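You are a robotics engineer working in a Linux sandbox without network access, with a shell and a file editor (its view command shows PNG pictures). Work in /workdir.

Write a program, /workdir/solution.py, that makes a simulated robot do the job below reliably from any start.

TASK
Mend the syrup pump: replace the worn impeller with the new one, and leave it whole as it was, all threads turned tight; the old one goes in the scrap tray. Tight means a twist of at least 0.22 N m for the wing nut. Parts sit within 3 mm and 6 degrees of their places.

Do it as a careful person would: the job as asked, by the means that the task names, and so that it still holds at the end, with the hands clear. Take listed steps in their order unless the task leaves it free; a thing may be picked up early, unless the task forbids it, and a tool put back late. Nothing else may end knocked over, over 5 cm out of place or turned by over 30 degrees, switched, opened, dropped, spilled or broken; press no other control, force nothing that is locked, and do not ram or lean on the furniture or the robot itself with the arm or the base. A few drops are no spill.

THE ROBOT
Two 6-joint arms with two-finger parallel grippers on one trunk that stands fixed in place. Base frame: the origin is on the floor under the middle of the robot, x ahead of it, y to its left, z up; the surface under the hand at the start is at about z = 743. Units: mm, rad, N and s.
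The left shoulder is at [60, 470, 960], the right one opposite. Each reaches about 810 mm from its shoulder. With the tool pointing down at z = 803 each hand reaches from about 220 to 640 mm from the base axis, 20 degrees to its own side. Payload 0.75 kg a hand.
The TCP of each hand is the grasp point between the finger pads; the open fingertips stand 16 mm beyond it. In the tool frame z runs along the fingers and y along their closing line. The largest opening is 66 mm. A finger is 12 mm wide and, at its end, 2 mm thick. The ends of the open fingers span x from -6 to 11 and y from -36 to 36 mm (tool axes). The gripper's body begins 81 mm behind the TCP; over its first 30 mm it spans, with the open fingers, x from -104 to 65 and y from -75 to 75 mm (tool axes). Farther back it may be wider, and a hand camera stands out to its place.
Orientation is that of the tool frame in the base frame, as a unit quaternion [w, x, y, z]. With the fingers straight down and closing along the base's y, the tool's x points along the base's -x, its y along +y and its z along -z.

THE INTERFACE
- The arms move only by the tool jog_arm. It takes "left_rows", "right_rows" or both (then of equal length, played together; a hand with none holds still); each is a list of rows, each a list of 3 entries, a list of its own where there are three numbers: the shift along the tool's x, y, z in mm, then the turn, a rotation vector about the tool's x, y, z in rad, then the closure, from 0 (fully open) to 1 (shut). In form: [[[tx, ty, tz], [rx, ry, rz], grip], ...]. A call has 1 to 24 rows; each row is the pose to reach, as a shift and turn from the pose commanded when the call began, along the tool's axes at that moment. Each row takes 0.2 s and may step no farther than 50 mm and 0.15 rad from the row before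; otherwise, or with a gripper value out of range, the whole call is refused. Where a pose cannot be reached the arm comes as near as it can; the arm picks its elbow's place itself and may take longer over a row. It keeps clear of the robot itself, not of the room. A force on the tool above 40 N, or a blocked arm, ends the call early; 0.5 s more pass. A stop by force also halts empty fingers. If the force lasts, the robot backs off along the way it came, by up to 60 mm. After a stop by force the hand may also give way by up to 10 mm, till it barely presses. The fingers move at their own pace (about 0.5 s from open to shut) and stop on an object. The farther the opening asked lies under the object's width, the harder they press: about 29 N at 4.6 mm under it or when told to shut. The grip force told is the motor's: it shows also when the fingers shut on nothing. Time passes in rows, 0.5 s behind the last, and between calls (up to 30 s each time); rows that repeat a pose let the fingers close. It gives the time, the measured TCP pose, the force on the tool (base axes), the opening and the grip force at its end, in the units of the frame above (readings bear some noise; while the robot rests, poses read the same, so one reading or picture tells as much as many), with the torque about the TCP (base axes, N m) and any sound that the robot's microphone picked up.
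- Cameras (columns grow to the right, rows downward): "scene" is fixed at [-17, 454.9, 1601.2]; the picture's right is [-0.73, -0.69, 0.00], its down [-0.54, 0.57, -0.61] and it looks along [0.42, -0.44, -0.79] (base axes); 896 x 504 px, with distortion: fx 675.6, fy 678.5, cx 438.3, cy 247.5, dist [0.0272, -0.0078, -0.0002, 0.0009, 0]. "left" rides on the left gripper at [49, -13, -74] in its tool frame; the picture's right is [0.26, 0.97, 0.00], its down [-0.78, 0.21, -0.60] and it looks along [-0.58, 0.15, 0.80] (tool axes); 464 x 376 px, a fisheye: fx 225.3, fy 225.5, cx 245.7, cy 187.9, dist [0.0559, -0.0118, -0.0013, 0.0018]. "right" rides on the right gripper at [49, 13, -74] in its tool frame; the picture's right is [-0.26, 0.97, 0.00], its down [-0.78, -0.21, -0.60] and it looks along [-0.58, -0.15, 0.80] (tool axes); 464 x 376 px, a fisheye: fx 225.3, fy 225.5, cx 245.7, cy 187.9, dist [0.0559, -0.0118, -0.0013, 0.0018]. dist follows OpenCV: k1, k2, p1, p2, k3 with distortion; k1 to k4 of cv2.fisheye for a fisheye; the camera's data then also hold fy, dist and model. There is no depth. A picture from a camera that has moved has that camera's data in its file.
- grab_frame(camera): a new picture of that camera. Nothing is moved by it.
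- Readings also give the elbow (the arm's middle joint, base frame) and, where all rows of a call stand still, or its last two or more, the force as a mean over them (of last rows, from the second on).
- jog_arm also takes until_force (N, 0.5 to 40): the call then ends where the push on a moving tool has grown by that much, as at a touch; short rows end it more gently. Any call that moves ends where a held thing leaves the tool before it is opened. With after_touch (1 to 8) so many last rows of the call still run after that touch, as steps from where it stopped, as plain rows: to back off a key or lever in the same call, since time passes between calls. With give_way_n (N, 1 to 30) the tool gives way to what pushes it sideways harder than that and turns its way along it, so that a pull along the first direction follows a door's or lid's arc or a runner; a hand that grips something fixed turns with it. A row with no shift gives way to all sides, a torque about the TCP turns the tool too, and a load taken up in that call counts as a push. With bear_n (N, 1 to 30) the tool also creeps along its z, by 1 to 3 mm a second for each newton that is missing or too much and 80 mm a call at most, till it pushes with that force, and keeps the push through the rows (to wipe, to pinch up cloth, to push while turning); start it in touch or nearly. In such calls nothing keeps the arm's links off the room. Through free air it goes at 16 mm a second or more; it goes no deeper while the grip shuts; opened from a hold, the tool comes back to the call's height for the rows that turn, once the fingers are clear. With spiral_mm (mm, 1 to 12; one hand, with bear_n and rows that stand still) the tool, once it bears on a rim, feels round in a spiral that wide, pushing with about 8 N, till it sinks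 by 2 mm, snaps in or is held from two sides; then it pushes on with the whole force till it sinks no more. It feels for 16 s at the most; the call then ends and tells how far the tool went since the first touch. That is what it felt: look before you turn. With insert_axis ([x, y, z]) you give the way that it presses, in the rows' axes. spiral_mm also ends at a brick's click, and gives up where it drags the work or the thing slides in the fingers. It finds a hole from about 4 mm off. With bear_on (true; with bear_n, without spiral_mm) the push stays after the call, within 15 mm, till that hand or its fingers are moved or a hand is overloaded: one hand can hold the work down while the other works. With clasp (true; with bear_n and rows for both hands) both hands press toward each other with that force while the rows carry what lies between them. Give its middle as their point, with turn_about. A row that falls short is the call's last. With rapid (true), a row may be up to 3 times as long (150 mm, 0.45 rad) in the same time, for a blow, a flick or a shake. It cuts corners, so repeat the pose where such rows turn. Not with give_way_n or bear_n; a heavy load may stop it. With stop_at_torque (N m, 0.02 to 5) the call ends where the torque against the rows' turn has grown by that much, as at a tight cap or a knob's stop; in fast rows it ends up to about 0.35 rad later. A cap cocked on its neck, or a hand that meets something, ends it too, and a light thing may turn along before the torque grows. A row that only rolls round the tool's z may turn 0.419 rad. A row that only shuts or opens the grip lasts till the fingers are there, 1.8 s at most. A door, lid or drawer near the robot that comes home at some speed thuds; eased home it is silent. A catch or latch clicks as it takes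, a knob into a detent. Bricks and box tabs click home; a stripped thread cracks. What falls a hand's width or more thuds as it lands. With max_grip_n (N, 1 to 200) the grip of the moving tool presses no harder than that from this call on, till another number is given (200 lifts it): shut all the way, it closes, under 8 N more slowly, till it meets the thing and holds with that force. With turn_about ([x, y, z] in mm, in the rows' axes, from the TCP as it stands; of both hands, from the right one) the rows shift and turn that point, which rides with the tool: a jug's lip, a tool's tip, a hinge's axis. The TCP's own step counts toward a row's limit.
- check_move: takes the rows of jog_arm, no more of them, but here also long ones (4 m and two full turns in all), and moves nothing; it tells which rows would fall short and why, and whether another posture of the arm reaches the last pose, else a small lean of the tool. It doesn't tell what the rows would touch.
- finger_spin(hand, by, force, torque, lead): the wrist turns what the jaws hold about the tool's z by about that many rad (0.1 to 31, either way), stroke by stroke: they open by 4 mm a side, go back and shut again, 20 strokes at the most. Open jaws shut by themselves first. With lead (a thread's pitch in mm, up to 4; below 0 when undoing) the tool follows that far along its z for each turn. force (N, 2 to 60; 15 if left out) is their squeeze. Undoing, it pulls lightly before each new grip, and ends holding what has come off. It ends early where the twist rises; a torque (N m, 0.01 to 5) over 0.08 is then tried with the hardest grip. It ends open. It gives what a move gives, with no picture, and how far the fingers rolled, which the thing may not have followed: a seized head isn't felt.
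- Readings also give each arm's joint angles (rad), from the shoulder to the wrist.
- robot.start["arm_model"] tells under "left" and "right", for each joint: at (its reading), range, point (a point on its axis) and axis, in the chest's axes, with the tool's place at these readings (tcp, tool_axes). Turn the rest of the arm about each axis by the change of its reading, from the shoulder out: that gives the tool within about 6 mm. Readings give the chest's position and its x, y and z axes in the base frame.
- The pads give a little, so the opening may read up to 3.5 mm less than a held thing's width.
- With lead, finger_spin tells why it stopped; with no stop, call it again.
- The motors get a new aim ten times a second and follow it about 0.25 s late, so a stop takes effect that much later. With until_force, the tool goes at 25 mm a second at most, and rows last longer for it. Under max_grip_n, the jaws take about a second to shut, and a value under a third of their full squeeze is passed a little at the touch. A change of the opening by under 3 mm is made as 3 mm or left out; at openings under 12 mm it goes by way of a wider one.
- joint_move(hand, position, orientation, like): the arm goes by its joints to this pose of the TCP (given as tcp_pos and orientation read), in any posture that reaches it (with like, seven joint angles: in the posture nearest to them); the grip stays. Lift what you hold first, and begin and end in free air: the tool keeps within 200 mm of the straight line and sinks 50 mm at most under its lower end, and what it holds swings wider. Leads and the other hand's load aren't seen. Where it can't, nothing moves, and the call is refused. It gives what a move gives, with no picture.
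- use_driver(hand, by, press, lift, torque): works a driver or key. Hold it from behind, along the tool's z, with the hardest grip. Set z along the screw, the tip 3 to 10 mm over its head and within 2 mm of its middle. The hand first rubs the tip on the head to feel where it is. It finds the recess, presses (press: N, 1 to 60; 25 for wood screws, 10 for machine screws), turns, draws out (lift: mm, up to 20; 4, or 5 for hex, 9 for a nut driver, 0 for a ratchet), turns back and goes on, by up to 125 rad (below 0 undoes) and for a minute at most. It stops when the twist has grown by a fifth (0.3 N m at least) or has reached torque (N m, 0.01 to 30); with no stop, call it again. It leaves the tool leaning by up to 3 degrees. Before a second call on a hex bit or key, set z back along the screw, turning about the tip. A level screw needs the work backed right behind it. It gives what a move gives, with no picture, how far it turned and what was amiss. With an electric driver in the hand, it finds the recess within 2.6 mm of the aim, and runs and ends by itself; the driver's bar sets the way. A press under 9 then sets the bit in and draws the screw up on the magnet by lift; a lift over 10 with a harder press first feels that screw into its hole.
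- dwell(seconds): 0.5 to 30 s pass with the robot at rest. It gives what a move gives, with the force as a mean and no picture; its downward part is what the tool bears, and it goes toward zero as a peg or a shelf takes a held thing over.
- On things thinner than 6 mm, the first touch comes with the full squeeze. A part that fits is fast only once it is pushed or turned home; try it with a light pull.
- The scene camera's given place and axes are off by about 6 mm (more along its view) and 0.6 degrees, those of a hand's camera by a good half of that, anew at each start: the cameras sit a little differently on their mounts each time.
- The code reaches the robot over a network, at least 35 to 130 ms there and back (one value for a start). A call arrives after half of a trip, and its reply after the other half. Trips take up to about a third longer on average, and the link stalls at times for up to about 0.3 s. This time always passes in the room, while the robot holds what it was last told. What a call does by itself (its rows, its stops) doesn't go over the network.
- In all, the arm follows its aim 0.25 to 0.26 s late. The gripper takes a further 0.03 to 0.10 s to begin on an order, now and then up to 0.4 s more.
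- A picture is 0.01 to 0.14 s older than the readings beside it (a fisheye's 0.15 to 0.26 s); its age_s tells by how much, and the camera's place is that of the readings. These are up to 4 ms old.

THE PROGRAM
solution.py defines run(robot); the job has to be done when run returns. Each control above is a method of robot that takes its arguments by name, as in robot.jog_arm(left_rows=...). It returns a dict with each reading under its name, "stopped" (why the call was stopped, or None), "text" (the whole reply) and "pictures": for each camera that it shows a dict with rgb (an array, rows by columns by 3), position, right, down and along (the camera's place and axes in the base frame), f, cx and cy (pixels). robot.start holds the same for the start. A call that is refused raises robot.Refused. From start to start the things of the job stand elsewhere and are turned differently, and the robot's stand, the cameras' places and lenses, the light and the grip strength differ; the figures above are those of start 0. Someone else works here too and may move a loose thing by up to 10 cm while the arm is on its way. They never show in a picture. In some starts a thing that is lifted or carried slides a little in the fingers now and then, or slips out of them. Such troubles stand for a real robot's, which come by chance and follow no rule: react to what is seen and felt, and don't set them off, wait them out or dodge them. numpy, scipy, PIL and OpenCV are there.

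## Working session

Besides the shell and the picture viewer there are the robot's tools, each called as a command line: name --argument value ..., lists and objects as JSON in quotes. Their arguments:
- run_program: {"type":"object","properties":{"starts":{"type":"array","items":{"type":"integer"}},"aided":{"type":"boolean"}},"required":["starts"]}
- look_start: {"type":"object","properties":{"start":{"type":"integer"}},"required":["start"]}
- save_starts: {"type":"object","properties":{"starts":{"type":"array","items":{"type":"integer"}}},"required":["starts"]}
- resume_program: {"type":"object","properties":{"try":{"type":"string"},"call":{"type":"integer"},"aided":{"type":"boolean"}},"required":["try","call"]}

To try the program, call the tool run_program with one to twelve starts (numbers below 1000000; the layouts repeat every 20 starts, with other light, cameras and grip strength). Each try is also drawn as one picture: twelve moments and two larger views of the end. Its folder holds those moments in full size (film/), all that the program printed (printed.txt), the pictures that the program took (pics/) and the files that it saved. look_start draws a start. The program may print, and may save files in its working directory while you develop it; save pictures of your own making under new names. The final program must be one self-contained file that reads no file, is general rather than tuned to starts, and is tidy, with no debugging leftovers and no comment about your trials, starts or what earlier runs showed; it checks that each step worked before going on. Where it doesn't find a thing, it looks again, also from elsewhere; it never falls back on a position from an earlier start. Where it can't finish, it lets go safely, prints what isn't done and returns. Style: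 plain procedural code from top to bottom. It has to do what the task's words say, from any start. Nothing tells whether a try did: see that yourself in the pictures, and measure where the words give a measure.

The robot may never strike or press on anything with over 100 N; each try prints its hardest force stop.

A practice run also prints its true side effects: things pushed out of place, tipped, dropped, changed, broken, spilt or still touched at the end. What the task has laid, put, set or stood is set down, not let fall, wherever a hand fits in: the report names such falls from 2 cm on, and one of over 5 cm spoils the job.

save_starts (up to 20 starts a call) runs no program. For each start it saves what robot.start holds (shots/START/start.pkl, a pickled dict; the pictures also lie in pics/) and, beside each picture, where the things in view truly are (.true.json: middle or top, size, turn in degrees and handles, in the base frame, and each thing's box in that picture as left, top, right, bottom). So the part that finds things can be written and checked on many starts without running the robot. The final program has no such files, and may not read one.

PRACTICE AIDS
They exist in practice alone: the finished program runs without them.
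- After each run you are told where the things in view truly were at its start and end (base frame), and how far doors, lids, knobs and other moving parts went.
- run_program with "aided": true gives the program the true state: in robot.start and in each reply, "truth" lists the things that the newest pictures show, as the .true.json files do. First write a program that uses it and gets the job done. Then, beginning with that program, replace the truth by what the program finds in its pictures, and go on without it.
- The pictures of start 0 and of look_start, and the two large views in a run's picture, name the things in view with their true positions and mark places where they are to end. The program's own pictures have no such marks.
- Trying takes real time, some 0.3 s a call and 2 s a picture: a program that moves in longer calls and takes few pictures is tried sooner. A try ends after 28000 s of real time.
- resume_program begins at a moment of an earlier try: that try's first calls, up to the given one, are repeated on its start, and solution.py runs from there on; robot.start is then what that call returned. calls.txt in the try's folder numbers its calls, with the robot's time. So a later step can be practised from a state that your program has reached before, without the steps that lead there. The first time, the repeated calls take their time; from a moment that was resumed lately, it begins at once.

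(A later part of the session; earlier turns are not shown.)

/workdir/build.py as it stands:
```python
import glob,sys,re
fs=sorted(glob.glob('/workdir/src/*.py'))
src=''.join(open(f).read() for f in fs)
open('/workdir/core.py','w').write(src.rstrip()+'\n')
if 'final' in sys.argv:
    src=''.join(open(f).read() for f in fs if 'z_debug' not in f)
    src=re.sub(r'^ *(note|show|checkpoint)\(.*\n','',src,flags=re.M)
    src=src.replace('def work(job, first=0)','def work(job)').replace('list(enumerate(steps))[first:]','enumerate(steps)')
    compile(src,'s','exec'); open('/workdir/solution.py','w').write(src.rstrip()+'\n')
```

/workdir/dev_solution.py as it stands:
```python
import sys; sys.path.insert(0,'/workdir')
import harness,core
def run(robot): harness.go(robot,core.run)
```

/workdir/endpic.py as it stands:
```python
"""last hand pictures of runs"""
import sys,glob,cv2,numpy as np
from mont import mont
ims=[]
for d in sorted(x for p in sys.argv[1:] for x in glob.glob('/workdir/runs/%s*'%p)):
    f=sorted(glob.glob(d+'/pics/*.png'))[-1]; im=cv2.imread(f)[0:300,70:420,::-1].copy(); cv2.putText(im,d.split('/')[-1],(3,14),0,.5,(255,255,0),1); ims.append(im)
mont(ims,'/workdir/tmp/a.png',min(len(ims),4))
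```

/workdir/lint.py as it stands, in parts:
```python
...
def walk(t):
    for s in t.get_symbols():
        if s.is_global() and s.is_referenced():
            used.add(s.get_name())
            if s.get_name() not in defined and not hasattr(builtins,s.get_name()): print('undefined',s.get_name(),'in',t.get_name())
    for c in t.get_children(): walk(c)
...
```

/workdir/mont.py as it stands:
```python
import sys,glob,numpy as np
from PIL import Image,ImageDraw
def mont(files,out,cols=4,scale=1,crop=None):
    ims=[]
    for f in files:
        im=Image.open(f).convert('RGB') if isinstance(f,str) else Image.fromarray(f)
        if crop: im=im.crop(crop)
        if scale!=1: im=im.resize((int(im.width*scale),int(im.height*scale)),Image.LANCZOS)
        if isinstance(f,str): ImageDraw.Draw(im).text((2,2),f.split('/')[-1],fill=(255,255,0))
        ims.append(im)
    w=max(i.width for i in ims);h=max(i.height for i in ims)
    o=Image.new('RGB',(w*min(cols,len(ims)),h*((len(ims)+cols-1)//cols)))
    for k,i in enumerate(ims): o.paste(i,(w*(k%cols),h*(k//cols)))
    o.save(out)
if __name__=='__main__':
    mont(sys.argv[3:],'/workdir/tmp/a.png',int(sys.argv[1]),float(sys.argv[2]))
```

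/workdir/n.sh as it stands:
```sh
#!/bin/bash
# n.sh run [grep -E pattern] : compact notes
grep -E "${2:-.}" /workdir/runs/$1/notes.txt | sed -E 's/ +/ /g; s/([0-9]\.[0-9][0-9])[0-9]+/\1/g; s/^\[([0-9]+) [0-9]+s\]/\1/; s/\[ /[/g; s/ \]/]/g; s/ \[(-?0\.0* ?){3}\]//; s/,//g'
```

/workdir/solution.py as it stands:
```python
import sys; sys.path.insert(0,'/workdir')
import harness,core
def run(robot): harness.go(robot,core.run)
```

```bash
cd /workdir && ls && cat rs.sh && cat s.sh && ./s.sh 040 | grep -v ">>" | cut -c1-170 | head -120
```

```text
__pycache__
build.py
core.py
d.sh
dbg.py
dev_solution.py
drops.py
edit.py
endpic.py
fit0.py
fit1.py
fit2.py
fit3.py
fit4.py
fit5.py
geo.py
gm.py
harness.py
kin.py
leads.py
lint.py
mock.py
mont.py
n.sh
pics
plot.py
pm.py
q.py
refine.py
rs.sh
runs
s.sh
servo.py
shots
smoke.py
solution.py
src
start0
summ.py
t1.py
t10.py
t11.py
t12.py
t2.py
t3.py
t4.py
t5.py
t6.py
t7.py
t8.py
t9.py
tmp
truth.py
zoom.py
#!/bin/bash
# rs.sh run step : write a solution.py that resumes at the checkpoint of that step; no args: whole job
cd /workdir; python build.py; python lint.py
if [ -z "$1" ]; then cp dev_solution.py solution.py; exit; fi
n=$(grep "CHECKPOINT $2 " runs/$1/notes.txt | sed -E 's/^\[([0-9]+).*/\1/')
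cat > solution.py <<F
import sys; sys.path.insert(0,'/workdir')
import harness,core
def run(robot): harness.go(robot,lambda w:core.work(w.resume('$1',$n),$2))
F
echo call $n
#!/bin/bash
# s.sh run : step summary;  s.sh run a b [exclude regex] : notes between calls
cd /workdir; r=$(basename $(ls -d runs/$1* | tail -1))
if [ -z "$2" ]; then
for d in runs/$1*; do r=$(basename $d); echo "== $r: $(grep CHECKPOINT $d/notes.txt | sed -E 's/^\[([0-9]+) .*CHECKPOINT ([0-9]+).*/\2@\1/' | xargs) short:$(grep -c 'out of reach app' $d/notes.txt)"
./n.sh $r "TROUBLE|>>|Error|File|REFUSED" | grep -v "out of reach app\|torque grew" | cut -c1-150 | head -12; done
else ./n.sh $r | awk -v a=$2 -v b=$3 '$1>=a && $1<=b' | grep -vE "${4:-XXX}" | cut -c1-125; fi
== 040_start184: 0@0 1@28 2@48 3@58 4@142 5@229 6@304 7@340 8@343 9@348 10@446 11@545 12@567 13@603 14@705 15@805 16@898 99@900 short:0
373 TROUBLE scrap_worn_impeller stopped in row 2 (left hand): the arm was blocked; the commanded pose is now the measured one
398 TROUBLE scrap_worn_impeller stopped in row 6 (left hand): the arm was blocked; the commanded pose is now the measured one
501 TROUBLE put_in_impeller the new impeller doesn't go onto the shaft
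== 040_start185: 0@0 1@29 2@49 3@59 4@151 5@243 6@309 7@347 8@350 9@398 10@426 11@460 12@482 13@514 14@629 15@740 16@840 99@844 short:0
== 040_start186: 0@0 1@28 2@52 3@62 4@120 5@198 6@265 7@300 8@302 9@357 10@384 11@427 12@445 13@486 14@585 15@680 16@759 99@762 short:0
== 040_start187: 0@0 1@28 2@48 3@58 4@144 5@208 6@287 7@323 8@325 9@378 10@408 11@438 12@458 13@495 14@594 15@681 16@784 99@786 short:0
== 040_start188: 0@0 1@28 2@48 3@58 4@117 5@184 6@256 7@291 8@293 9@340 10@368 11@401 12@418 13@456 14@552 15@641 16@734 99@739 short:0
== 040_start189: 0@0 1@28 2@48 3@58 4@143 5@233 6@310 7@345 8@348 9@397 10@424 11@452 12@470 13@512 14@615 15@714 16@824 99@826 short:0
== 040_start190: 0@0 1@29 2@49 3@59 4@129 5@229 6@324 7@359 8@361 9@423 10@453 11@489 12@505 13@540 14@660 15@762 16@877 99@879 short:0
== 040_start191: 0@0 1@28 2@48 3@58 4@158 5@247 6@332 7@367 8@370 9@444 10@474 11@504 12@524 13@568 14@691 15@839 16@936 99@938 short:0
== 040_start196: 0@0 1@28 2@48 3@58 4@115 5@191 6@268 7@304 8@307 9@312 10@412 11@455 12@476 13@512 14@601 15@687 16@766 99@770 short:0
339 TROUBLE scrap_worn_impeller stopped in row 8 (left hand): the force on the tool passed its limit at 40 N (the readings are from after the stop); t
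369 TROUBLE scrap_worn_impeller stopped in row 4 (left hand): the force on the tool passed its limit at 40 N (the readings are from after the stop); t
== 040_start197: 0@0 1@28 2@49 3@66 4@173 5@265 6@348 7@386 8@389 9@393 10@432 11@467 12@492 13@539 14@663 15@775 16@873 99@876 short:0
== 040_start200: 0@0 1@28 2@49 3@66 4@162 5@254 6@347 7@383 8@386 9@390 10@437 11@474 12@495 13@542 14@661 15@758 16@856 99@858 short:0
== 040_start201: 0@0 1@29 2@49 3@59 4@155 5@258 6@349 7@385 8@388 9@445 10@478 11@506 12@550 13@583 14@693 15@806 16@916 99@918 short:0
526 TROUBLE press_impeller_home stopped in row 2 (right hand): the force on the tool passed its limit at 41 N (the readings are from after the stop); 
```

```bash
cd /workdir && python q.py 040 | cut -c1-200 | head -60; python endpic.py 040
```

```text
040_start184 sight 0.50@28 0.51@24~0.56; anchor 0.47@747 0.48@740~0.57; nut 0.49@900 0.55@900~0.62; held 0.36@431 0.36@461~0.59; see 0.54@607 0.55@708~0.60; seat 0.58@313 0.58@603~0.65
  seat z [0.123, 0.613, -0.103, 1.121, 0.02, 9.333, 9.52, 11.322, 10.621, 9.507, 0.559, 0.486] tray [0.917] true [(620, [0.1, -0.1, 16.5], 'T'), (724, [-0.8, -0.2, 16.8], 'T'), (819, [-0.2, -0.1, 19.4
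  tight [(701, 0.53, 0.528), (801, 0.45, 0.527), (894, 0.53, 0.359)] slid [(330, [-1.75, -0.58, 0.58, -0.03, 0.08, 0.01]), (431, [4.12, -3.26, -10.89, 0.0, 0.0, 0.01]), (464, [2.81, -1.15, -7.51, -0.0
040_start185 sight 0.52@29 0.54@19~0.57; anchor 0.46@722 0.47@702~0.60; nut 0.32@842 0.55@154~0.65; held 0.33@436 0.34@442~0.58; see 0.57@633 0.61@517~0.70; seat 0.60@317 0.62@482~0.66
  seat z [-0.262, -0.148, 0.069, 0.262, 0.321, 11.853, 0.463, -0.137] tray [0.962] true [(531, [0.7, 0.0, 17.7], 'T'), (649, [0.6, 0.1, 15.2], 'T'), (759, [1.3, -0.0, 15.1], 'T')] finds [59]
  tight [(625, 0.51, 0.493), (736, 0.53, 0.61), (836, 0.5, 0.01)] slid [(386, [-1.34, -2.36, 1.3, -0.03, 0.02, -0.01]), (442, [-1.42, 0.3, -3.03, 0.0, 0.07, 0.0]), (752, [1.69, -0.15, 2.97, 0.01, 0.0,
040_start186 sight 0.21@40 0.35@42~0.54; anchor 0.48@758 0.50@746~0.61; nut 0.51@557 0.53@546~0.62; held 0.48@599 0.50@692~0.65; see 0.55@491 0.58@591~0.76; seat 0.58@271 0.60@486~0.65
  seat z [-0.421, 0.188, 0.011, 0.657, 0.507, 8.535, 0.55, -0.231] tray [0.962] true [(503, [-1.2, -0.0, 17.6], 'T'), (603, [1.2, 0.1, 17.0], 'T'), (699, [0.2, 0.1, 15.9], 'T')] finds [62]
  tight [(581, 0.54, 0.971), (676, 0.45, -1.164), (755, 0.52, -0.396)] slid [(290, [-0.64, -1.66, 0.16, -0.14, 0.04, -0.02])] pump slid []
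040_start187 sight 0.47@38 0.48@24~0.52; anchor 0.38@624 0.38@624~0.55; nut 0.43@786 0.52@60~0.60; held 0.45@695 0.46@395~0.59; see 0.52@498 0.54@684~0.67; seat 0.49@325 0.50@338~0.59
  seat z [0.331, 0.134, 0.04, 0.704, 0.257, 8.643, 1.316, 0.143] tray [0.832] true [(511, [0.1, -0.1, 17.9], 'T'), (610, [0.4, 0.2, 14.8], 'T'), (697, [-0.3, -0.1, 16.6], 'T')] finds [58]
  tight [(590, 0.49, 0.188), (677, 0.48, 0.355), (780, 0.5, 0.2)] slid [] pump slid [(638, [-1.286, 1.129, -0.001])]
040_start188 sight 0.51@18 0.52@24~0.56; anchor 0.44@586 0.45@733~0.58; nut 0.56@60 0.56@737~0.65; held 0.29@383 0.29@385~0.57; see 0.58@459 0.58@463~0.72; seat 0.56@418 0.60@403~0.63
  seat z [0.268, 0.274, 0.055, 0.123, 0.575, 1.089, 0.625, -0.135] tray [0.881] true [(477, [0.8, 0.1, 16.0], 'T'), (572, [-0.6, -0.0, 17.1], 'T'), (661, [-0.6, -0.1, 19.4], 'T')] finds [58]
  tight [(548, 0.46, 0.115), (637, 0.52, 0.322), (730, 0.47, 0.015)] slid [] pump slid []
040_start189 sight 0.54@46 0.54@40~0.56; anchor 0.47@823 0.50@628~0.58; nut 0.48@826 0.51@154~0.62; held 0.49@626 0.49@628~0.60; see 0.51@716 0.52@514~0.69; seat 0.55@470 0.55@454~0.64
  seat z [0.041, -0.045, 0.268, 1.006, 0.437, 4.667, 0.549, -0.025] tray [0.942] true [(533, [-1.6, -0.0, 17.2], 'T'), (633, [-1.3, -0.0, 17.1], 'T'), (729, [-0.9, -0.1, 17.0], 'T'), (746, [-1.5, -0.2
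  tight [(611, 0.45, 0.335), (710, 0.49, 0.566), (820, 0.58, 0.528)] slid [] pump slid []
040_start190 sight 0.50@25 0.50@29~0.57; anchor 0.41@876 0.42@876~0.56; nut 0.48@879 0.54@879~0.64; held 0.30@440 0.50@673~0.59; see 0.56@543 0.58@667~0.70; seat 0.57@505 0.58@377~0.61
  seat z [-0.154, 0.191, 0.184, 0.022, 0.773, 1.064, 0.684, -0.215] tray [0.895] true [(557, [0.7, -0.0, 17.9], 'T'), (676, [0.4, -0.0, 17.0], 'T'), (784, [-0.4, -0.2, 18.2], 'T')] finds [59]
  tight [(656, 0.5, 0.083), (758, 0.51, -0.096), (873, 0.47, 0.207)] slid [] pump slid []
040_start191 sight 0.52@38 0.53@46~0.56; anchor 0.47@823 0.47@893~0.58; nut 0.54@60 0.57@185~0.64; held 0.49@850 0.50@853~0.62; see 0.55@727 0.58@570~0.61; seat 0.62@340 0.62@370~0.65
  seat z [0.126, 0.111, -0.034, -0.264, 0.338, 9.655, 0.053, 0.195] tray [0.958] true [(585, [-1.9, 0.1, 17.9], 'T'), (712, [-2.0, 0.1, 17.8], 'F'), (743, [-1.3, 0.0, 18.1], 'T'), (854, [0.3, 0.0, 16.
  tight [(687, 0.54, 0.928), (835, 0.45, 0.142), (932, 0.46, 1.34)] slid [(357, [-1.37, -0.57, 1.65, -0.03, 0.08, 0.08]), (431, [-3.36, -5.33, 2.08, -0.12, 0.08, 0.07]), (459, [2.11, -3.42, -8.58, -0.
040_start196 sight 0.55@46 0.57@40~0.59; anchor 0.45@765 0.53@589~0.62; nut 0.52@140 0.52@768~0.68; held 0.48@294 0.52@704~0.61; see 0.57@604 0.58@514~0.69; seat 0.63@476 0.65@350~0.68
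  seat z [0.11, -0.043, 0.084, 0.032, 0.154, 13.168, 12.928, 23.399, 23.373, 11.799, 0.89, -0.056] tray [0.999] true [(534, [-0.9, -0.0, 18.3], 'T'), (620, [-0.8, 0.0, 17.8], 'T'), (706, [-0.5, -0.0, 
  tight [(597, 0.47, -0.04), (683, 0.47, 1.276), (762, 0.48, 1.023)] slid [(400, [1.02, 4.73, 1.43, 0.14, -0.03, 0.03])] pump slid []
040_start197 sight 0.52@45 0.53@24~0.57; anchor 0.49@728 0.50@763~0.58; nut 0.39@876 0.53@774~0.63; held 0.55@788 0.56@790~0.62; see 0.57@666 0.58@782~0.61; seat 0.61@472 0.62@389~0.62
  seat z [0.003, 0.466, 0.553, 0.285, 0.986, 10.445, 0.922, 0.282] tray [0.91] true [(564, [0.5, 0.0, 16.4], 'T'), (683, [-1.1, 0.1, 17.0], 'T'), (793, [1.4, 0.0, 17.1], 'T')] finds [66]
  tight [(659, 0.47, 0.374), (771, 0.46, -0.851), (869, 0.48, 0.77)] slid [] pump slid []
040_start200 sight 0.53@18 0.54@45~0.59; anchor 0.50@804 0.51@826~0.57; nut 0.53@855 0.54@607~0.62; held 0.56@560 0.58@675~0.63; see 0.50@545 0.53@765~0.57; seat 0.60@542 0.63@353~0.66
  seat z [-0.039, 0.073, 0.348, 0.855, 0.638, 0.606, 0.742, 0.484] tray [0.956] true [(565, [1.6, 0.2, 17.1], 'T'), (684, [1.5, -0.1, 17.2], 'T'), (781, [0.5, 0.0, 15.5], 'T')] finds [66]
  tight [(657, 0.47, 0.096), (754, 0.45, -0.966), (852, 0.46, 0.946)] slid [(373, [-2.6, 0.3, 0.51, 0.01, 0.12, 0.04])] pump slid []
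040_start201 sight 0.53@41 0.54@25~0.56; anchor 0.44@167 0.44@715~0.56; nut 0.35@918 0.42@788~0.57; held 0.45@826 0.45@712~0.58; see 0.03@695 0.47@809~0.59; seat 0.52@550 0.53@531~0.58
  seat z [-0.136, -0.003, -0.027, 1.061, 0.232, 15.392, 0.573, 0.763, 0.096] tray [0.952] true [(598, [0.7, -0.2, 17.3], 'T'), (716, [-1.2, -0.2, 17.3], 'T'), (830, [0.8, -0.2, 17.3], 'T')] finds [59,
  tight [(689, 0.46, -0.759), (802, 0.49, -1.333), (912, 0.51, 1.136)] slid [(465, [3.44, -1.07, 2.94, -0.01, -0.06, -0.04])] pump slid []
```

```bash
cd /workdir && ./s.sh 040_start184 345 450 "XXX" | grep -v "sight\|anchor" | head -110
```

```text
348 tray 65.31 [458.34 286.78]
348 tray 65.31 [458.34 286.78]
348 leans [np.float64(0.26) inf]
348 CHECKPOINT 9 put the worn impeller in the scrap tray
352 tray 65.31 [458.34 286.78]
352 tray 65.31 [458.34 286.78]
352 leans [np.float64(0.26) inf]
354 seat worn impeller 0.66 [-0.37 0.26 1.12 -0.00 -0.00 -0.00]
355 settle 1 [-0.1 -0.7 1.1 0.2 -0.4 -0.1]
356 seat worn impeller 0.66 [-0.18 0.15 0.02 -0.00 -0.00 -0.00]
361 settle 5 [0.7 0.1 -1.5 -0.7 -0.1 0.8]
362 shut worn impeller 19.10 27.00
363 slide 0.00 0 [-0.7 -0.3 -28.9] [5.8 -10.8 -5.5]
364 slide 1.00 0 [-0.6 -0.3 -27.6] [-0.5 1.0 -12.0]
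365 slide 2.60 0 [-0.6 -0.3 -27.7] [6.3 -14.2 -7.4]
366 slide 5.20 0 [-0.6 -0.3 -27.8] [11.0 -23.4 -6.8]
367 slide 7.70 0 [-0.6 -0.3 -27.6] [8.5 -19.0 -12.3]
368 slide 10.10 0 [-0. -1.1 -24.6] [1.7 -3.7 -12.0]
369 slide 10.50 0 [-0.2 -1. -24.4] [10.1 -20.9 -7.8]
370 slide 12.90 0 [-0.2 -1.1 -24.4] [5.1 -12.5 -11.6]
371 slide 15.40 0 [-0.3 -1.1 -22.9] [2.3 -5.5 -15.4]
372 slide 16.10 0 [-0. -1.4 -22.5] [10.3 -20.6 -14.5]
373 >> jog_arm {'stopped': 'stopped in row 2 (left hand): the arm was blocked; the commanded pose is now the measured one' 's
373 TROUBLE scrap_worn_impeller stopped in row 2 (left hand): the arm was blocked; the commanded pose is now the measured one
380 tray 63.51 [456.65 284.67]
380 tray 63.51 [456.65 284.67]
380 leans [np.float64(0.28) inf]
382 seat worn impeller 0.65 [-0.23 -0.00 9.33 0.02 0.00 0.00]
383 settle 1 [0.6 0.2 -2.1 -0. 0.4 0.8]
384 seat worn impeller 0.62 [-0.30 0.00 9.52 0.01 0.00 0.00]
386 settle 2 [0. 0.5 0.8 -0.6 0.4 0.3]
387 shut worn impeller 19.40 27.00
388 slide 0.00 0 [0.1 0. -31.1] [-5.5 12.9 -0.1]
389 slide 2.50 0 [0.1 0. -31.2] [4.8 -8.7 7.7]
390 slide 5.10 0 [-0. -0.1 -31.1] [-4.8 10.0 -2.3]
391 slide 7.60 0 [-0. -0.1 -31.1] [-1.0 0.2 -3.8]
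392 slide 10.10 0 [-0.1 -0.1 -31.2] [-0.1 1.8 -5.3]
393 slide 12.70 0 [-0. -0. -31.2] [1.0 -2.8 -10.1]
394 slide 15.20 0 [0.1 -0.3 -30.5] [-5.7 12.7 -14.3]
395 slide 17.00 0 [-0.1 -0.4 -30.2] [-6.3 12.1 -15.9]
396 slide 17.20 1 [0.1 -0.5 -29.8] [-2.3 1.0 -8.4]
397 slide 19.40 1 [0.1 -0.6 -29.8] [-4.8 6.6 -13.5]
398 >> jog_arm {'stopped': 'stopped in row 6 (left hand): the arm was blocked; the commanded pose is now the measured one' 's
398 TROUBLE scrap_worn_impeller stopped in row 6 (left hand): the arm was blocked; the commanded pose is now the measured one
405 tray 63.51 [456.4 284.43]
405 tray 63.51 [456.4 284.43]
405 leans [np.float64(0.28) inf]
407 seat worn impeller 0.65 [-0.24 0.15 11.32 0.03 0.01 0.00]
408 settle 1 [-0.1 0.2 1. -0.3 -0.2 -1.1]
409 seat worn impeller 0.61 [-0.11 0.06 10.62 0.03 0.01 0.]
410 settle 1 [0.6 -0.4 0.5 0.4 0.3 0.7]
411 shut worn impeller 19.10 26.70
412 slide 0.00 0 [-0.2 0.1 -31.2] [9.5 -18.2 -4.1]
413 slide 2.60 0 [-0.3 0.2 -31.2] [1.1 -2.5 -12.0]
414 slide 5.10 0 [-0.3 0.2 -31.2] [9.6 -21.9 -8.2]
415 slide 7.60 0 [-0.3 0.1 -31.2] [4.2 -5.0 -12.2]
416 slide 10.10 0 [-0.4 0.1 -31.3] [4.2 -8.5 -14.5]
417 slide 11.70 0 [-0.4 -0.1 -31.3] [3.3 -6.5 -15.1]
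418 slide 12.70 1 [0.2 -0.5 -29.] [-1.7 2.8 -3.5]
419 slide 13.70 1 [-0.1 -0.5 -29.1] [8.0 -15.7 -14.4]
420 slide 15.40 1 [-0.1 -0.5 -28.7] [7.7 -13.5 -16.7]
421 slide 14.80 2 [0.2 -0.9 -24.7] [-0.8 0.7 -18.8]
422 slide 12.10 2 [0. -1.1 -23.6] [9.5 -20.1 -10.7]
423 slide 13.80 2 [0. -1.1 -23.6] [7.8 -15.8 -14.5]
424 slide 15.40 2 [0.1 -1.2 -23.2] [6.0 -11.4 -15.7]
425 slide 15.80 3 [1.5 -2.5 -17.8] [3.4 -6.2 -5.6]
426 slide 14.50 3 [4.3 -6.7 22.6] [0.2 -0.7 -4.8]
431 held 0.36 [4.12 -3.25 -10.88 0.00 0.00 0.01]
431 tray 67.71 [459. 283.09]
433 settle 1 [0.7 0.7 -0.1 -0.1 -0.1 0.8]
434 slide 0.00 0 [-0.8 -0.6 24.2] [1.4 0.2 3.3]
435 slide 0.70 0 [-1.1 -0.5 20.8] [1.0 0.1 3.6]
436 slide 0.30 0 [-2. -0.3 17.1] [-2.5 0.6 3.2]
437 slide 0.00 0 [-1.3 -1.2 13.8] [-1.7 1.2 3.6]
438 slide 0.00 0 [1.1 -1.5 11.6] [1.1 -0.6 3.5]
439 slide 0.50 0 [1.3 0.8 10.2] [1.4 -1.1 4.7]
440 slide 1.40 0 [1.3 0.8 10.] [-2.7 1.5 9.9]
441 slide 1.60 1 [1.2 0.6 9.8] [-3.3 0.5 9.9]
446 in tray 0.91
446 see worn impeller 0.77 0.77 [-7.3 4.90 9.03 0.00 0.00 0.] 0.00
446 CHECKPOINT 10 put the new impeller on the shaft
449 see new impeller 0.80 0.80 [0.95 -0.88 3.10 0.00 -0.00 0.00] 0.00
450 settle 1 [0.4 -0.9 -0.5 0.7 1.7 -0.1]
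```

```bash
cd /workdir && ./s.sh 040_start196 305 415 "XXX" | grep -v "sight\|anchor" | head -110
```

```text
307 seat worn impeller 0.66 [-0.10 -0.07 0.08 0.00 -0.00 0.52]
307 CHECKPOINT 8 bring the worn impeller within reach of the tray
312 tray 65.90 [354.90 128.22]
312 tray 65.90 [354.90 128.22]
312 leans [np.float64(0.26) np.float64(0.42)]
312 CHECKPOINT 9 put the worn impeller in the scrap tray
316 tray 65.90 [355.03 128.45]
316 tray 65.90 [355.03 128.45]
316 leans [np.float64(0.26) np.float64(0.42)]
318 seat worn impeller 0.67 [-0.13 0.15 0.03 -0.00 0. -0.00]
319 settle 1 [1.5 -0.8 1.6 -0.3 0.7 0.8]
320 seat worn impeller 0.69 [-0.16 0.27 0.15 -0.00 0. -0.00]
321 settle 1 [-0.8 -0. -0.1 0.7 0.8 0.3]
322 shut worn impeller 19.60 33.10
323 slide 0.00 0 [-0. -0. -31.] [-7.2 13.6 -0.2]
324 slide 2.50 0 [-0.1 -0. -31.1] [3.1 -6.9 -7.4]
325 slide 5.10 0 [-0.1 -0. -31.1] [6.4 -17.0 -8.9]
326 slide 7.60 0 [-0.1 -0. -31.2] [3.8 -9.2 -12.1]
327 slide 10.10 0 [-0.2 0.1 -31.1] [1.4 -5.8 -18.2]
328 slide 7.60 1 [0.3 -0.1 -29.9] [-0.2 0.4 -3.3]
329 slide 9.20 1 [0.3 -0.1 -29.9] [-0.1 -0.7 -4.2]
330 slide 11.70 1 [0.3 -0.1 -30.] [-2.8 5.5 -6.2]
331 slide 14.30 1 [0.3 -0.1 -30.] [-5.9 11.5 -11.1]
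332 slide 16.80 1 [0.3 -0.1 -30.] [-4.5 7.7 -13.1]
333 slide 19.30 1 [0.3 -0.1 -30.] [-5.6 9.8 -15.2]
334 slide 19.70 2 [0.4 -0.6 -29.1] [2.9 -8.1 -16.1]
335 slide 19.20 3 [0.4 -0.5 -26.5] [-6.6 11.5 -12.8]
336 slide 19.90 3 [0.4 -0.5 -26.6] [4.4 -11.9 -15.3]
337 slide 20.00 4 [0.8 -1.1 -24.1] [-2.1 4.5 -10.2]
338 slide 20.00 4 [0.8 -1.7 -20.9] [-4.4 13.3 -11.4]
339 >> jog_arm {'stopped': 'stopped in row 8 (left hand): the force on the tool passed its limit at 40 N (the readings are fr
339 TROUBLE scrap_worn_impeller stopped in row 8 (left hand): the force on the tool passed its limit at 40 N (the readings ar
346 tray 65.90 [354.39 128.80]
346 tray 65.90 [354.39 128.80]
346 leans [np.float64(0.26) np.float64(0.42)]
348 seat worn impeller 0.67 [-0.05 0.10 13.16 0.04 -0.00 -0.00]
349 settle 1 [1.5 -0.5 1.2 0.2 0. 1.6]
350 seat worn impeller 0.65 [-0.06 0.21 12.92 0.05 -0.00 -0.00]
353 settle 3 [0.2 0.5 0.4 0.3 0.7 0.4]
354 shut worn impeller 19.60 33.60
355 slide 0.00 0 [0. -0. -31.] [-2.7 5.3 3.3]
356 slide 2.50 0 [-0.2 0.2 -31.] [-3.2 6.6 -4.7]
357 slide 5.00 0 [-1.2 1.1 -29.9] [-0.8 1.1 -16.4]
358 slide 4.20 1 [-0.9 1. -29.7] [-6.0 14.4 -5.0]
359 slide 6.50 1 [-0.9 1.1 -29.7] [-2.9 8.5 -5.4]
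360 slide 9.00 1 [-0.9 1.1 -29.7] [-2.1 4.3 -6.8]
361 slide 11.50 1 [-0.9 1. -29.7] [-6.7 12.8 -10.3]
362 slide 14.00 1 [-1. 1.1 -29.7] [-8.7 20.6 -17.4]
363 slide 12.20 2 [-0.7 0.5 -29.1] [9.6 -24.9 -10.0]
364 slide 14.30 2 [-0.7 0.6 -29.] [10.6 -24.8 -10.4]
365 slide 16.80 2 [-0.7 0.5 -29.1] [12.6 -28.8 -11.1]
366 slide 19.40 2 [-0.7 0.4 -29.1] [12.7 -32.5 -9.5]
367 slide 20.00 3 [0.7 -1.4 -24.4] [-5.5 11.5 -12.8]
368 slide 19.20 3 [0.8 -1.9 -20.8] [0.0 -3.4 -18.7]
369 >> jog_arm {'stopped': 'stopped in row 4 (left hand): the force on the tool passed its limit at 40 N (the readings are fr
369 TROUBLE scrap_worn_impeller stopped in row 4 (left hand): the force on the tool passed its limit at 40 N (the readings ar
376 tray 65.90 [354.59 128.20]
376 tray 65.90 [354.59 128.20]
376 leans [np.float64(0.28) np.float64(0.42)]
378 seat worn impeller 0.73 [-0.21 0.04 23.39 0.09 -0.00 0.03]
379 settle 1 [-0.3 -0.5 -1.2 0.8 0.7 0.2]
380 seat worn impeller 0.69 [-0.19 0.13 23.37 0.09 -0.00 0.03]
385 settle 5 [1.2 0.3 0.6 -0.1 -0.6 -0.1]
386 shut worn impeller 19.60 33.10
387 slide 0.00 0 [0. 0. -31.] [1.1 -1.3 3.2]
388 slide 2.50 0 [0. 0. -31.] [2.9 -3.8 1.8]
389 slide 5.00 0 [0.1 -0. -30.9] [-1.8 3.4 -3.8]
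390 slide 7.50 0 [0.1 -0. -30.9] [-0.1 1.1 -3.2]
391 slide 10.00 0 [0. 0.1 -30.9] [4.3 -9.9 -4.1]
392 slide 12.50 0 [0.1 -0. -30.9] [-0.9 2.1 -8.5]
393 slide 15.00 0 [0.1 -0. -30.9] [-1.9 3.6 -11.4]
394 slide 17.50 0 [0.1 -0.1 -30.9] [-2.6 4.9 -12.2]
395 slide 20.00 0 [0.2 -0.2 -30.4] [1.9 -2.8 -11.4]
396 slide 20.00 1 [3.1 -7.4 19.5] [-3.0 6.5 0.2]
400 held 0.74 [1.01 4.73 1.43 0.13 -0.03 0.02]
400 tray 70.10 [358.42 129.41]
403 settle 2 [1.1 -0.5 1.9 0.3 0.1 -0.7]
404 slide 0.00 0 [-1. 0.5 21.3] [-0.9 0.1 3.9]
405 slide 0.00 0 [-1.6 1.1 19.] [-5.1 5.6 6.3]
406 slide 0.40 0 [0.5 -0.7 18.7] [-7.6 6.6 12.0]
407 slide 0.00 1 [0.8 -1. 18.7] [-6.7 7.8 9.5]
412 in tray 0.99
412 see worn impeller 0.81 0.81 [-2.27 0.39 -0.09 0.01 0.00 0.00] 0.00
412 CHECKPOINT 10 put the new impeller on the shaft
415 see new impeller 0.81 0.81 [0.00 -1.15 2.67 -0.00 -0.00 0.00] 0.00
```

View /workdir/tmp/a.png

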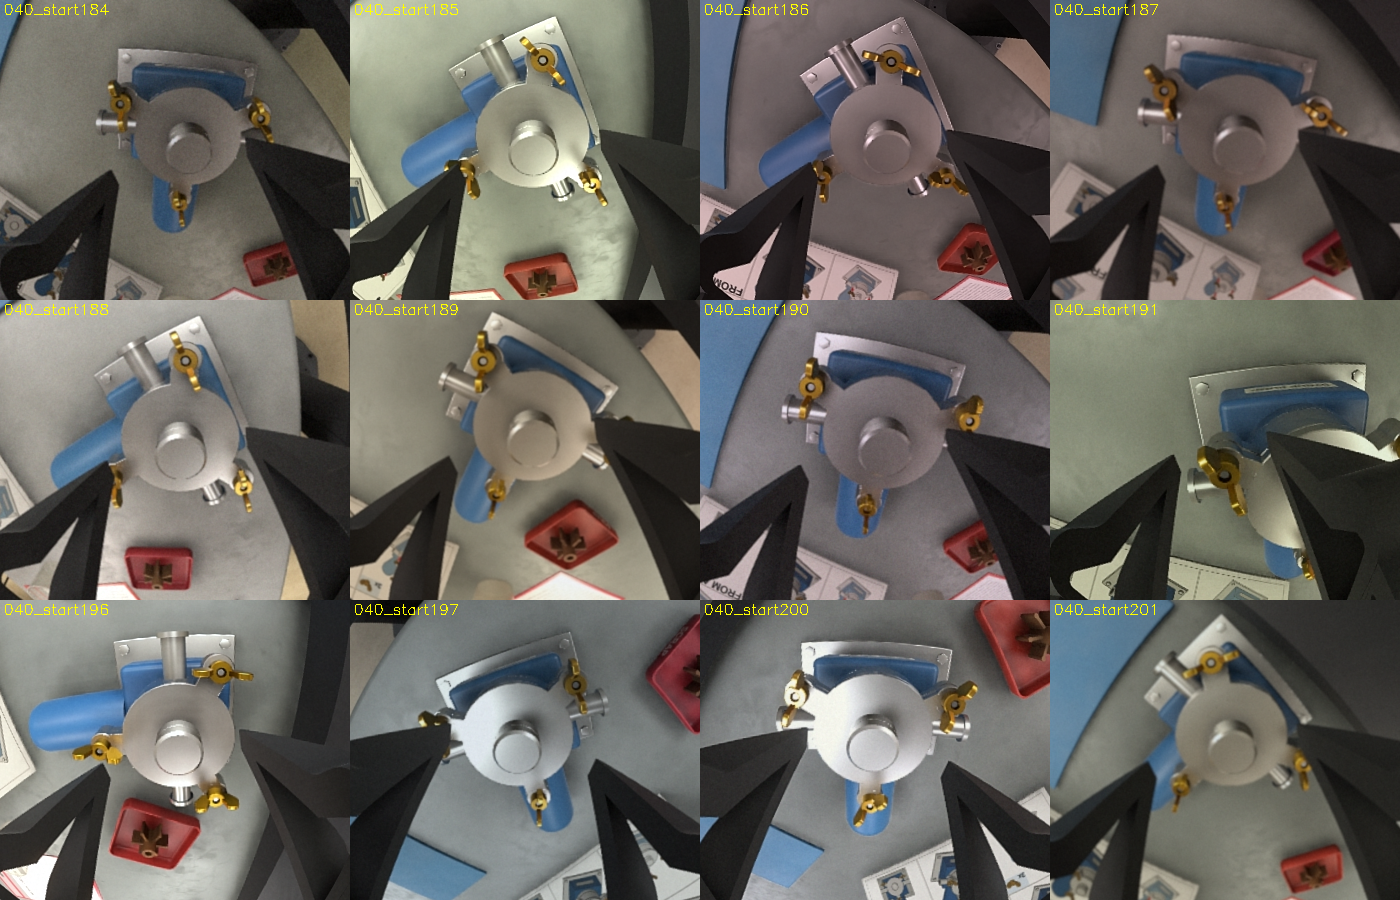

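```bash
cd /workdir && grep -n "^def \|^class \|    def " src/d_motion.py src/f_work.py src/h_job.py | cut -c1-150
```

```text
src/d_motion.py:3:def pointing(point, heading, lean=(0.0, 0.0)):
src/d_motion.py:8:def bearing(arm, point):
src/d_motion.py:12:def stretch(arm, point):
src/d_motion.py:16:def to_polar(arm, pose):
src/d_motion.py:24:def from_polar(arm, polar):
src/d_motion.py:29:def forward(arm, angles):
src/d_motion.py:41:def gap(pose, goal):
src/d_motion.py:46:def joints_for(arm, pose):
src/d_motion.py:60:def read_pose(job, arm):
src/d_motion.py:65:def read_joints(job, arm):
src/d_motion.py:69:def opening(job, arm):
src/d_motion.py:73:def joint_error(arm, angles, offsets):
src/d_motion.py:78:def tool_pose(job, arm):
src/d_motion.py:82:def push_on(job, arm, way):
src/d_motion.py:87:def twist_on(job, arm):
src/d_motion.py:92:def make_arm(job, name):
src/d_motion.py:111:def accept_pose(job, arm):
src/d_motion.py:117:def to_six_of_axes(axes):
src/d_motion.py:121:def call(job, control, **arguments):
src/d_motion.py:128:def jog(job, arm, aims, **options):
src/d_motion.py:140:def drive(job, arm, poses, rest=1, press=0.0):
src/d_motion.py:160:def path(arm, start, end, step):
src/d_motion.py:169:def move(job, arm, *poses, step=25.0, rest=2):
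src/d_motion.py:177:def correct(job, arm, gain, height=True):
src/d_motion.py:186:def keep_on_line(job, arm):
src/d_motion.py:192:def settle(job, arm, goal, across=1.0, along=1.2, tries=8):
src/d_motion.py:207:def wiggle(pose, size, phase):
src/d_motion.py:214:def slide(job, arm, goal, force, step=1.5, wiggles=0, way=-1):
src/d_motion.py:234:def ease(job, arm):
src/d_motion.py:239:def roll(job, arm, angle, step=0.4, **options):
src/d_motion.py:246:def set_opening(job, arm, width, **options):
src/d_motion.py:252:def overreach(arm, pose):
src/d_motion.py:258:def raised(arm, pose, height):
src/d_motion.py:264:def travel(job, arm, goal):
src/d_motion.py:275:def park(job, arm):
src/f_work.py:3:def make_part(name, shape, hold, girth, period, seat, depth, seated=True):
src/f_work.py:13:def arm_at(job, part):
src/f_work.py:20:def nearest_arm(job, part):
src/f_work.py:24:def tumbled(part):
src/f_work.py:28:def turned_like(part, pose, other):
src/f_work.py:34:def over_seat(job, part):
src/f_work.py:39:def footing(part):
src/f_work.py:46:def pump_bodies(job):
src/f_work.py:51:def loose_bodies(job, part):
src/f_work.py:56:def obstacles(job, part):
src/f_work.py:60:def room_above(points, bodies):
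src/f_work.py:67:def hand_room(pose, width, bodies):
src/f_work.py:73:def too_near(arm, pose):
src/f_work.py:79:def workable(job, arm, part, pose, width):
src/f_work.py:90:def free_spots(job, arm, part):
src/f_work.py:113:def seen_on_seat(job, arm, part, starts):
src/f_work.py:127:def see_rise(job, arm, part):
src/f_work.py:138:def see_part(job, view, part):
src/f_work.py:158:def likely_places(job, view, part, middle, radius):
src/f_work.py:174:def spot_part(job, view, part, points, rests):
src/f_work.py:196:def sight_part(job, arm, part):
src/f_work.py:216:def stations(job, near):
src/f_work.py:222:def find_part(job, part):
src/f_work.py:238:def find_on_pump(job, part):
src/f_work.py:254:def tray_middle(job):
src/f_work.py:265:def find_tray(job):
src/f_work.py:273:def grip_pose(part, pose, heading, lean=0.0):
src/f_work.py:279:def heading_for(arm, part, pose, twist=0.0):
src/f_work.py:285:def chart(job, view):
src/f_work.py:296:def survey(job, arm, middle):
src/f_work.py:306:def on_board(job):
src/f_work.py:310:def room_for(job, part):
src/f_work.py:324:def lean_for(arm, part, pose, rise):
src/f_work.py:336:def shut_on(job, arm, part):
src/f_work.py:343:def see_held(job, arm, view):
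src/f_work.py:362:def pull(job, arm, rise, *forces, wiggles=0):
src/f_work.py:370:def draw_out(job, arm):
src/f_work.py:381:def pick_up(job, arm, part, aside=0.0, lean=0.0):
src/f_work.py:417:def let_go(job, arm):
src/f_work.py:425:def hover(job, arm, seat, above):
src/f_work.py:439:def place_at(job, arm, spot, twist=0.0, lay=np.eye(4)):
src/f_work.py:445:def carry_over(job, arm, spot):
src/f_work.py:455:def set_down(job, arm, place):
src/f_work.py:465:def roomy_place(job, arm):
src/f_work.py:477:def lay_down(job, arm):
src/f_work.py:489:def put_aside(job, arm):
src/f_work.py:505:def makeshift_grips(part):
src/f_work.py:527:def choose_grip(job, arm, part):
src/f_work.py:538:def retrieve(job, part):
src/h_job.py:3:def look_down_on_pump(job, arm):
src/h_job.py:9:def take_off_cover(job):
src/h_job.py:18:def see_worn_impeller(job):
src/h_job.py:29:def arm_for_scrap(job, tray):
src/h_job.py:37:def pass_worn_impeller(job):
src/h_job.py:47:def scrap_worn_impeller(job):
src/h_job.py:66:def put_in_impeller(job):
src/h_job.py:81:def press_impeller_home(job):
src/h_job.py:100:def put_on_cover(job):
src/h_job.py:116:def check_pump(job):
src/h_job.py:131:def take_stock(job):
src/h_job.py:145:def recover(job):
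src/h_job.py:164:def tidy_up(job):
src/h_job.py:184:def persist(job, step, *arguments):
src/h_job.py:200:def list_steps(job):
src/h_job.py:217:def work(job, first=0):
src/h_job.py:232:def run(robot):
```

```bash
cd /workdir && python - <<'E'
import ast,glob
for f in sorted(glob.glob('src/*.py')):
    s=open(f).read()
    t=ast.parse(s)
    for n in ast.walk(t):
        if isinstance(n,ast.FunctionDef) and n.name in('draw_out','slide','scrap_worn_impeller','pull_worn_impeller','take_worn_impeller','take_from_seat','grip_on_seat'):
            print('#',f); print(ast.get_source_segment(s,n)); print()
E
```

```text
# src/d_motion.py
def slide(job, arm, goal, force, step=1.5, wiggles=0, way=-1):
    """Go straight down (-1) or up (1) to a pose with about this force at most, wiggling where the way is barred.

    Gives how far short it ends; the tool then still presses.
    """
    short, press, barred, stuck = way * gap(tool_pose(job, arm), goal)[2], 0.0, 0, False
    while short > 0 and barred < wiggles + 2 and abs(job.reading[arm.name + "_ft_force"][2]) < 34:
        if press < 5 and not stuck:
            keep_on_line(job, arm)
        pose = shift(z=way * (step - short)) @ goal
        shake = wiggle(pose, min(1 + 0.4 * barred, 3.5), 2.4 * barred) if wiggles and stuck else []
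        drive(job, arm, [*shake, pose], rest=1, press=way * press)
        gain, spare = short - way * gap(tool_pose(job, arm), goal)[2], force - push_on(job, arm, way)
        note("slide", round(press, 1), barred, gap(goal, tool_pose(job, arm)).round(1)[:3], job.reading[arm.name + "_ft_force"])
        short, press = short - gain, np.clip(press + min(step - 0.7 * gain, spare), 0, force + 10)
        stuck = spare < 1.5 or press == force + 10
        barred += stuck and gain < step / 2
    return max(short, 0)

# src/f_work.py
def draw_out(job, arm):
    """Draw a load that lies on the table out from under whatever of the pump overhangs it."""
    edges = apply(arm.load.pose, arm.load.shape.edges[::4, :3])
    for length in (0, 15, 30, 45):
        step, room = best((step, room_above(edges + step, pump_bodies(job))) for step in lathe([(length, 10)], 8))
        if room > 2:
            if length:
                move(job, arm, shift(*step) @ arm.goal, step=8)
            return

# src/h_job.py
def scrap_worn_impeller(job):
    part = job.worn
    tray = find_tray(job)
    arm, lean = arm_for_scrap(job, tray)
    arm = next((other for other in job.arms if other.load), arm)
    pick_up(job, arm, part, bearing(arm, part.pose[:3, 3]) - yaw_of(part.pose), lean)
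    place = carry_over(job, arm, tray)
    again = tray_middle(job)
    if again is None or norm(again - tray) > 20:
        raise Failed("the scrap tray has moved")
    set_down(job, arm, shift(*(again - tray) / 2) @ place)
    move(job, arm, viewpoint(arm, tray, 130, 20), rest=3)
    view = look(job, arm)
    round_it = project(view, apply(inv(view.camera), part.pose[:3, 3] + lathe([(38, 0)])))
    note("in tray", sample(view.red, round_it[None]).mean())
    if not see_part(job, view, part) or sample(view.red, round_it[None]).mean() < 0.3:
        raise Failed("the worn impeller doesn't show in the scrap tray")
```

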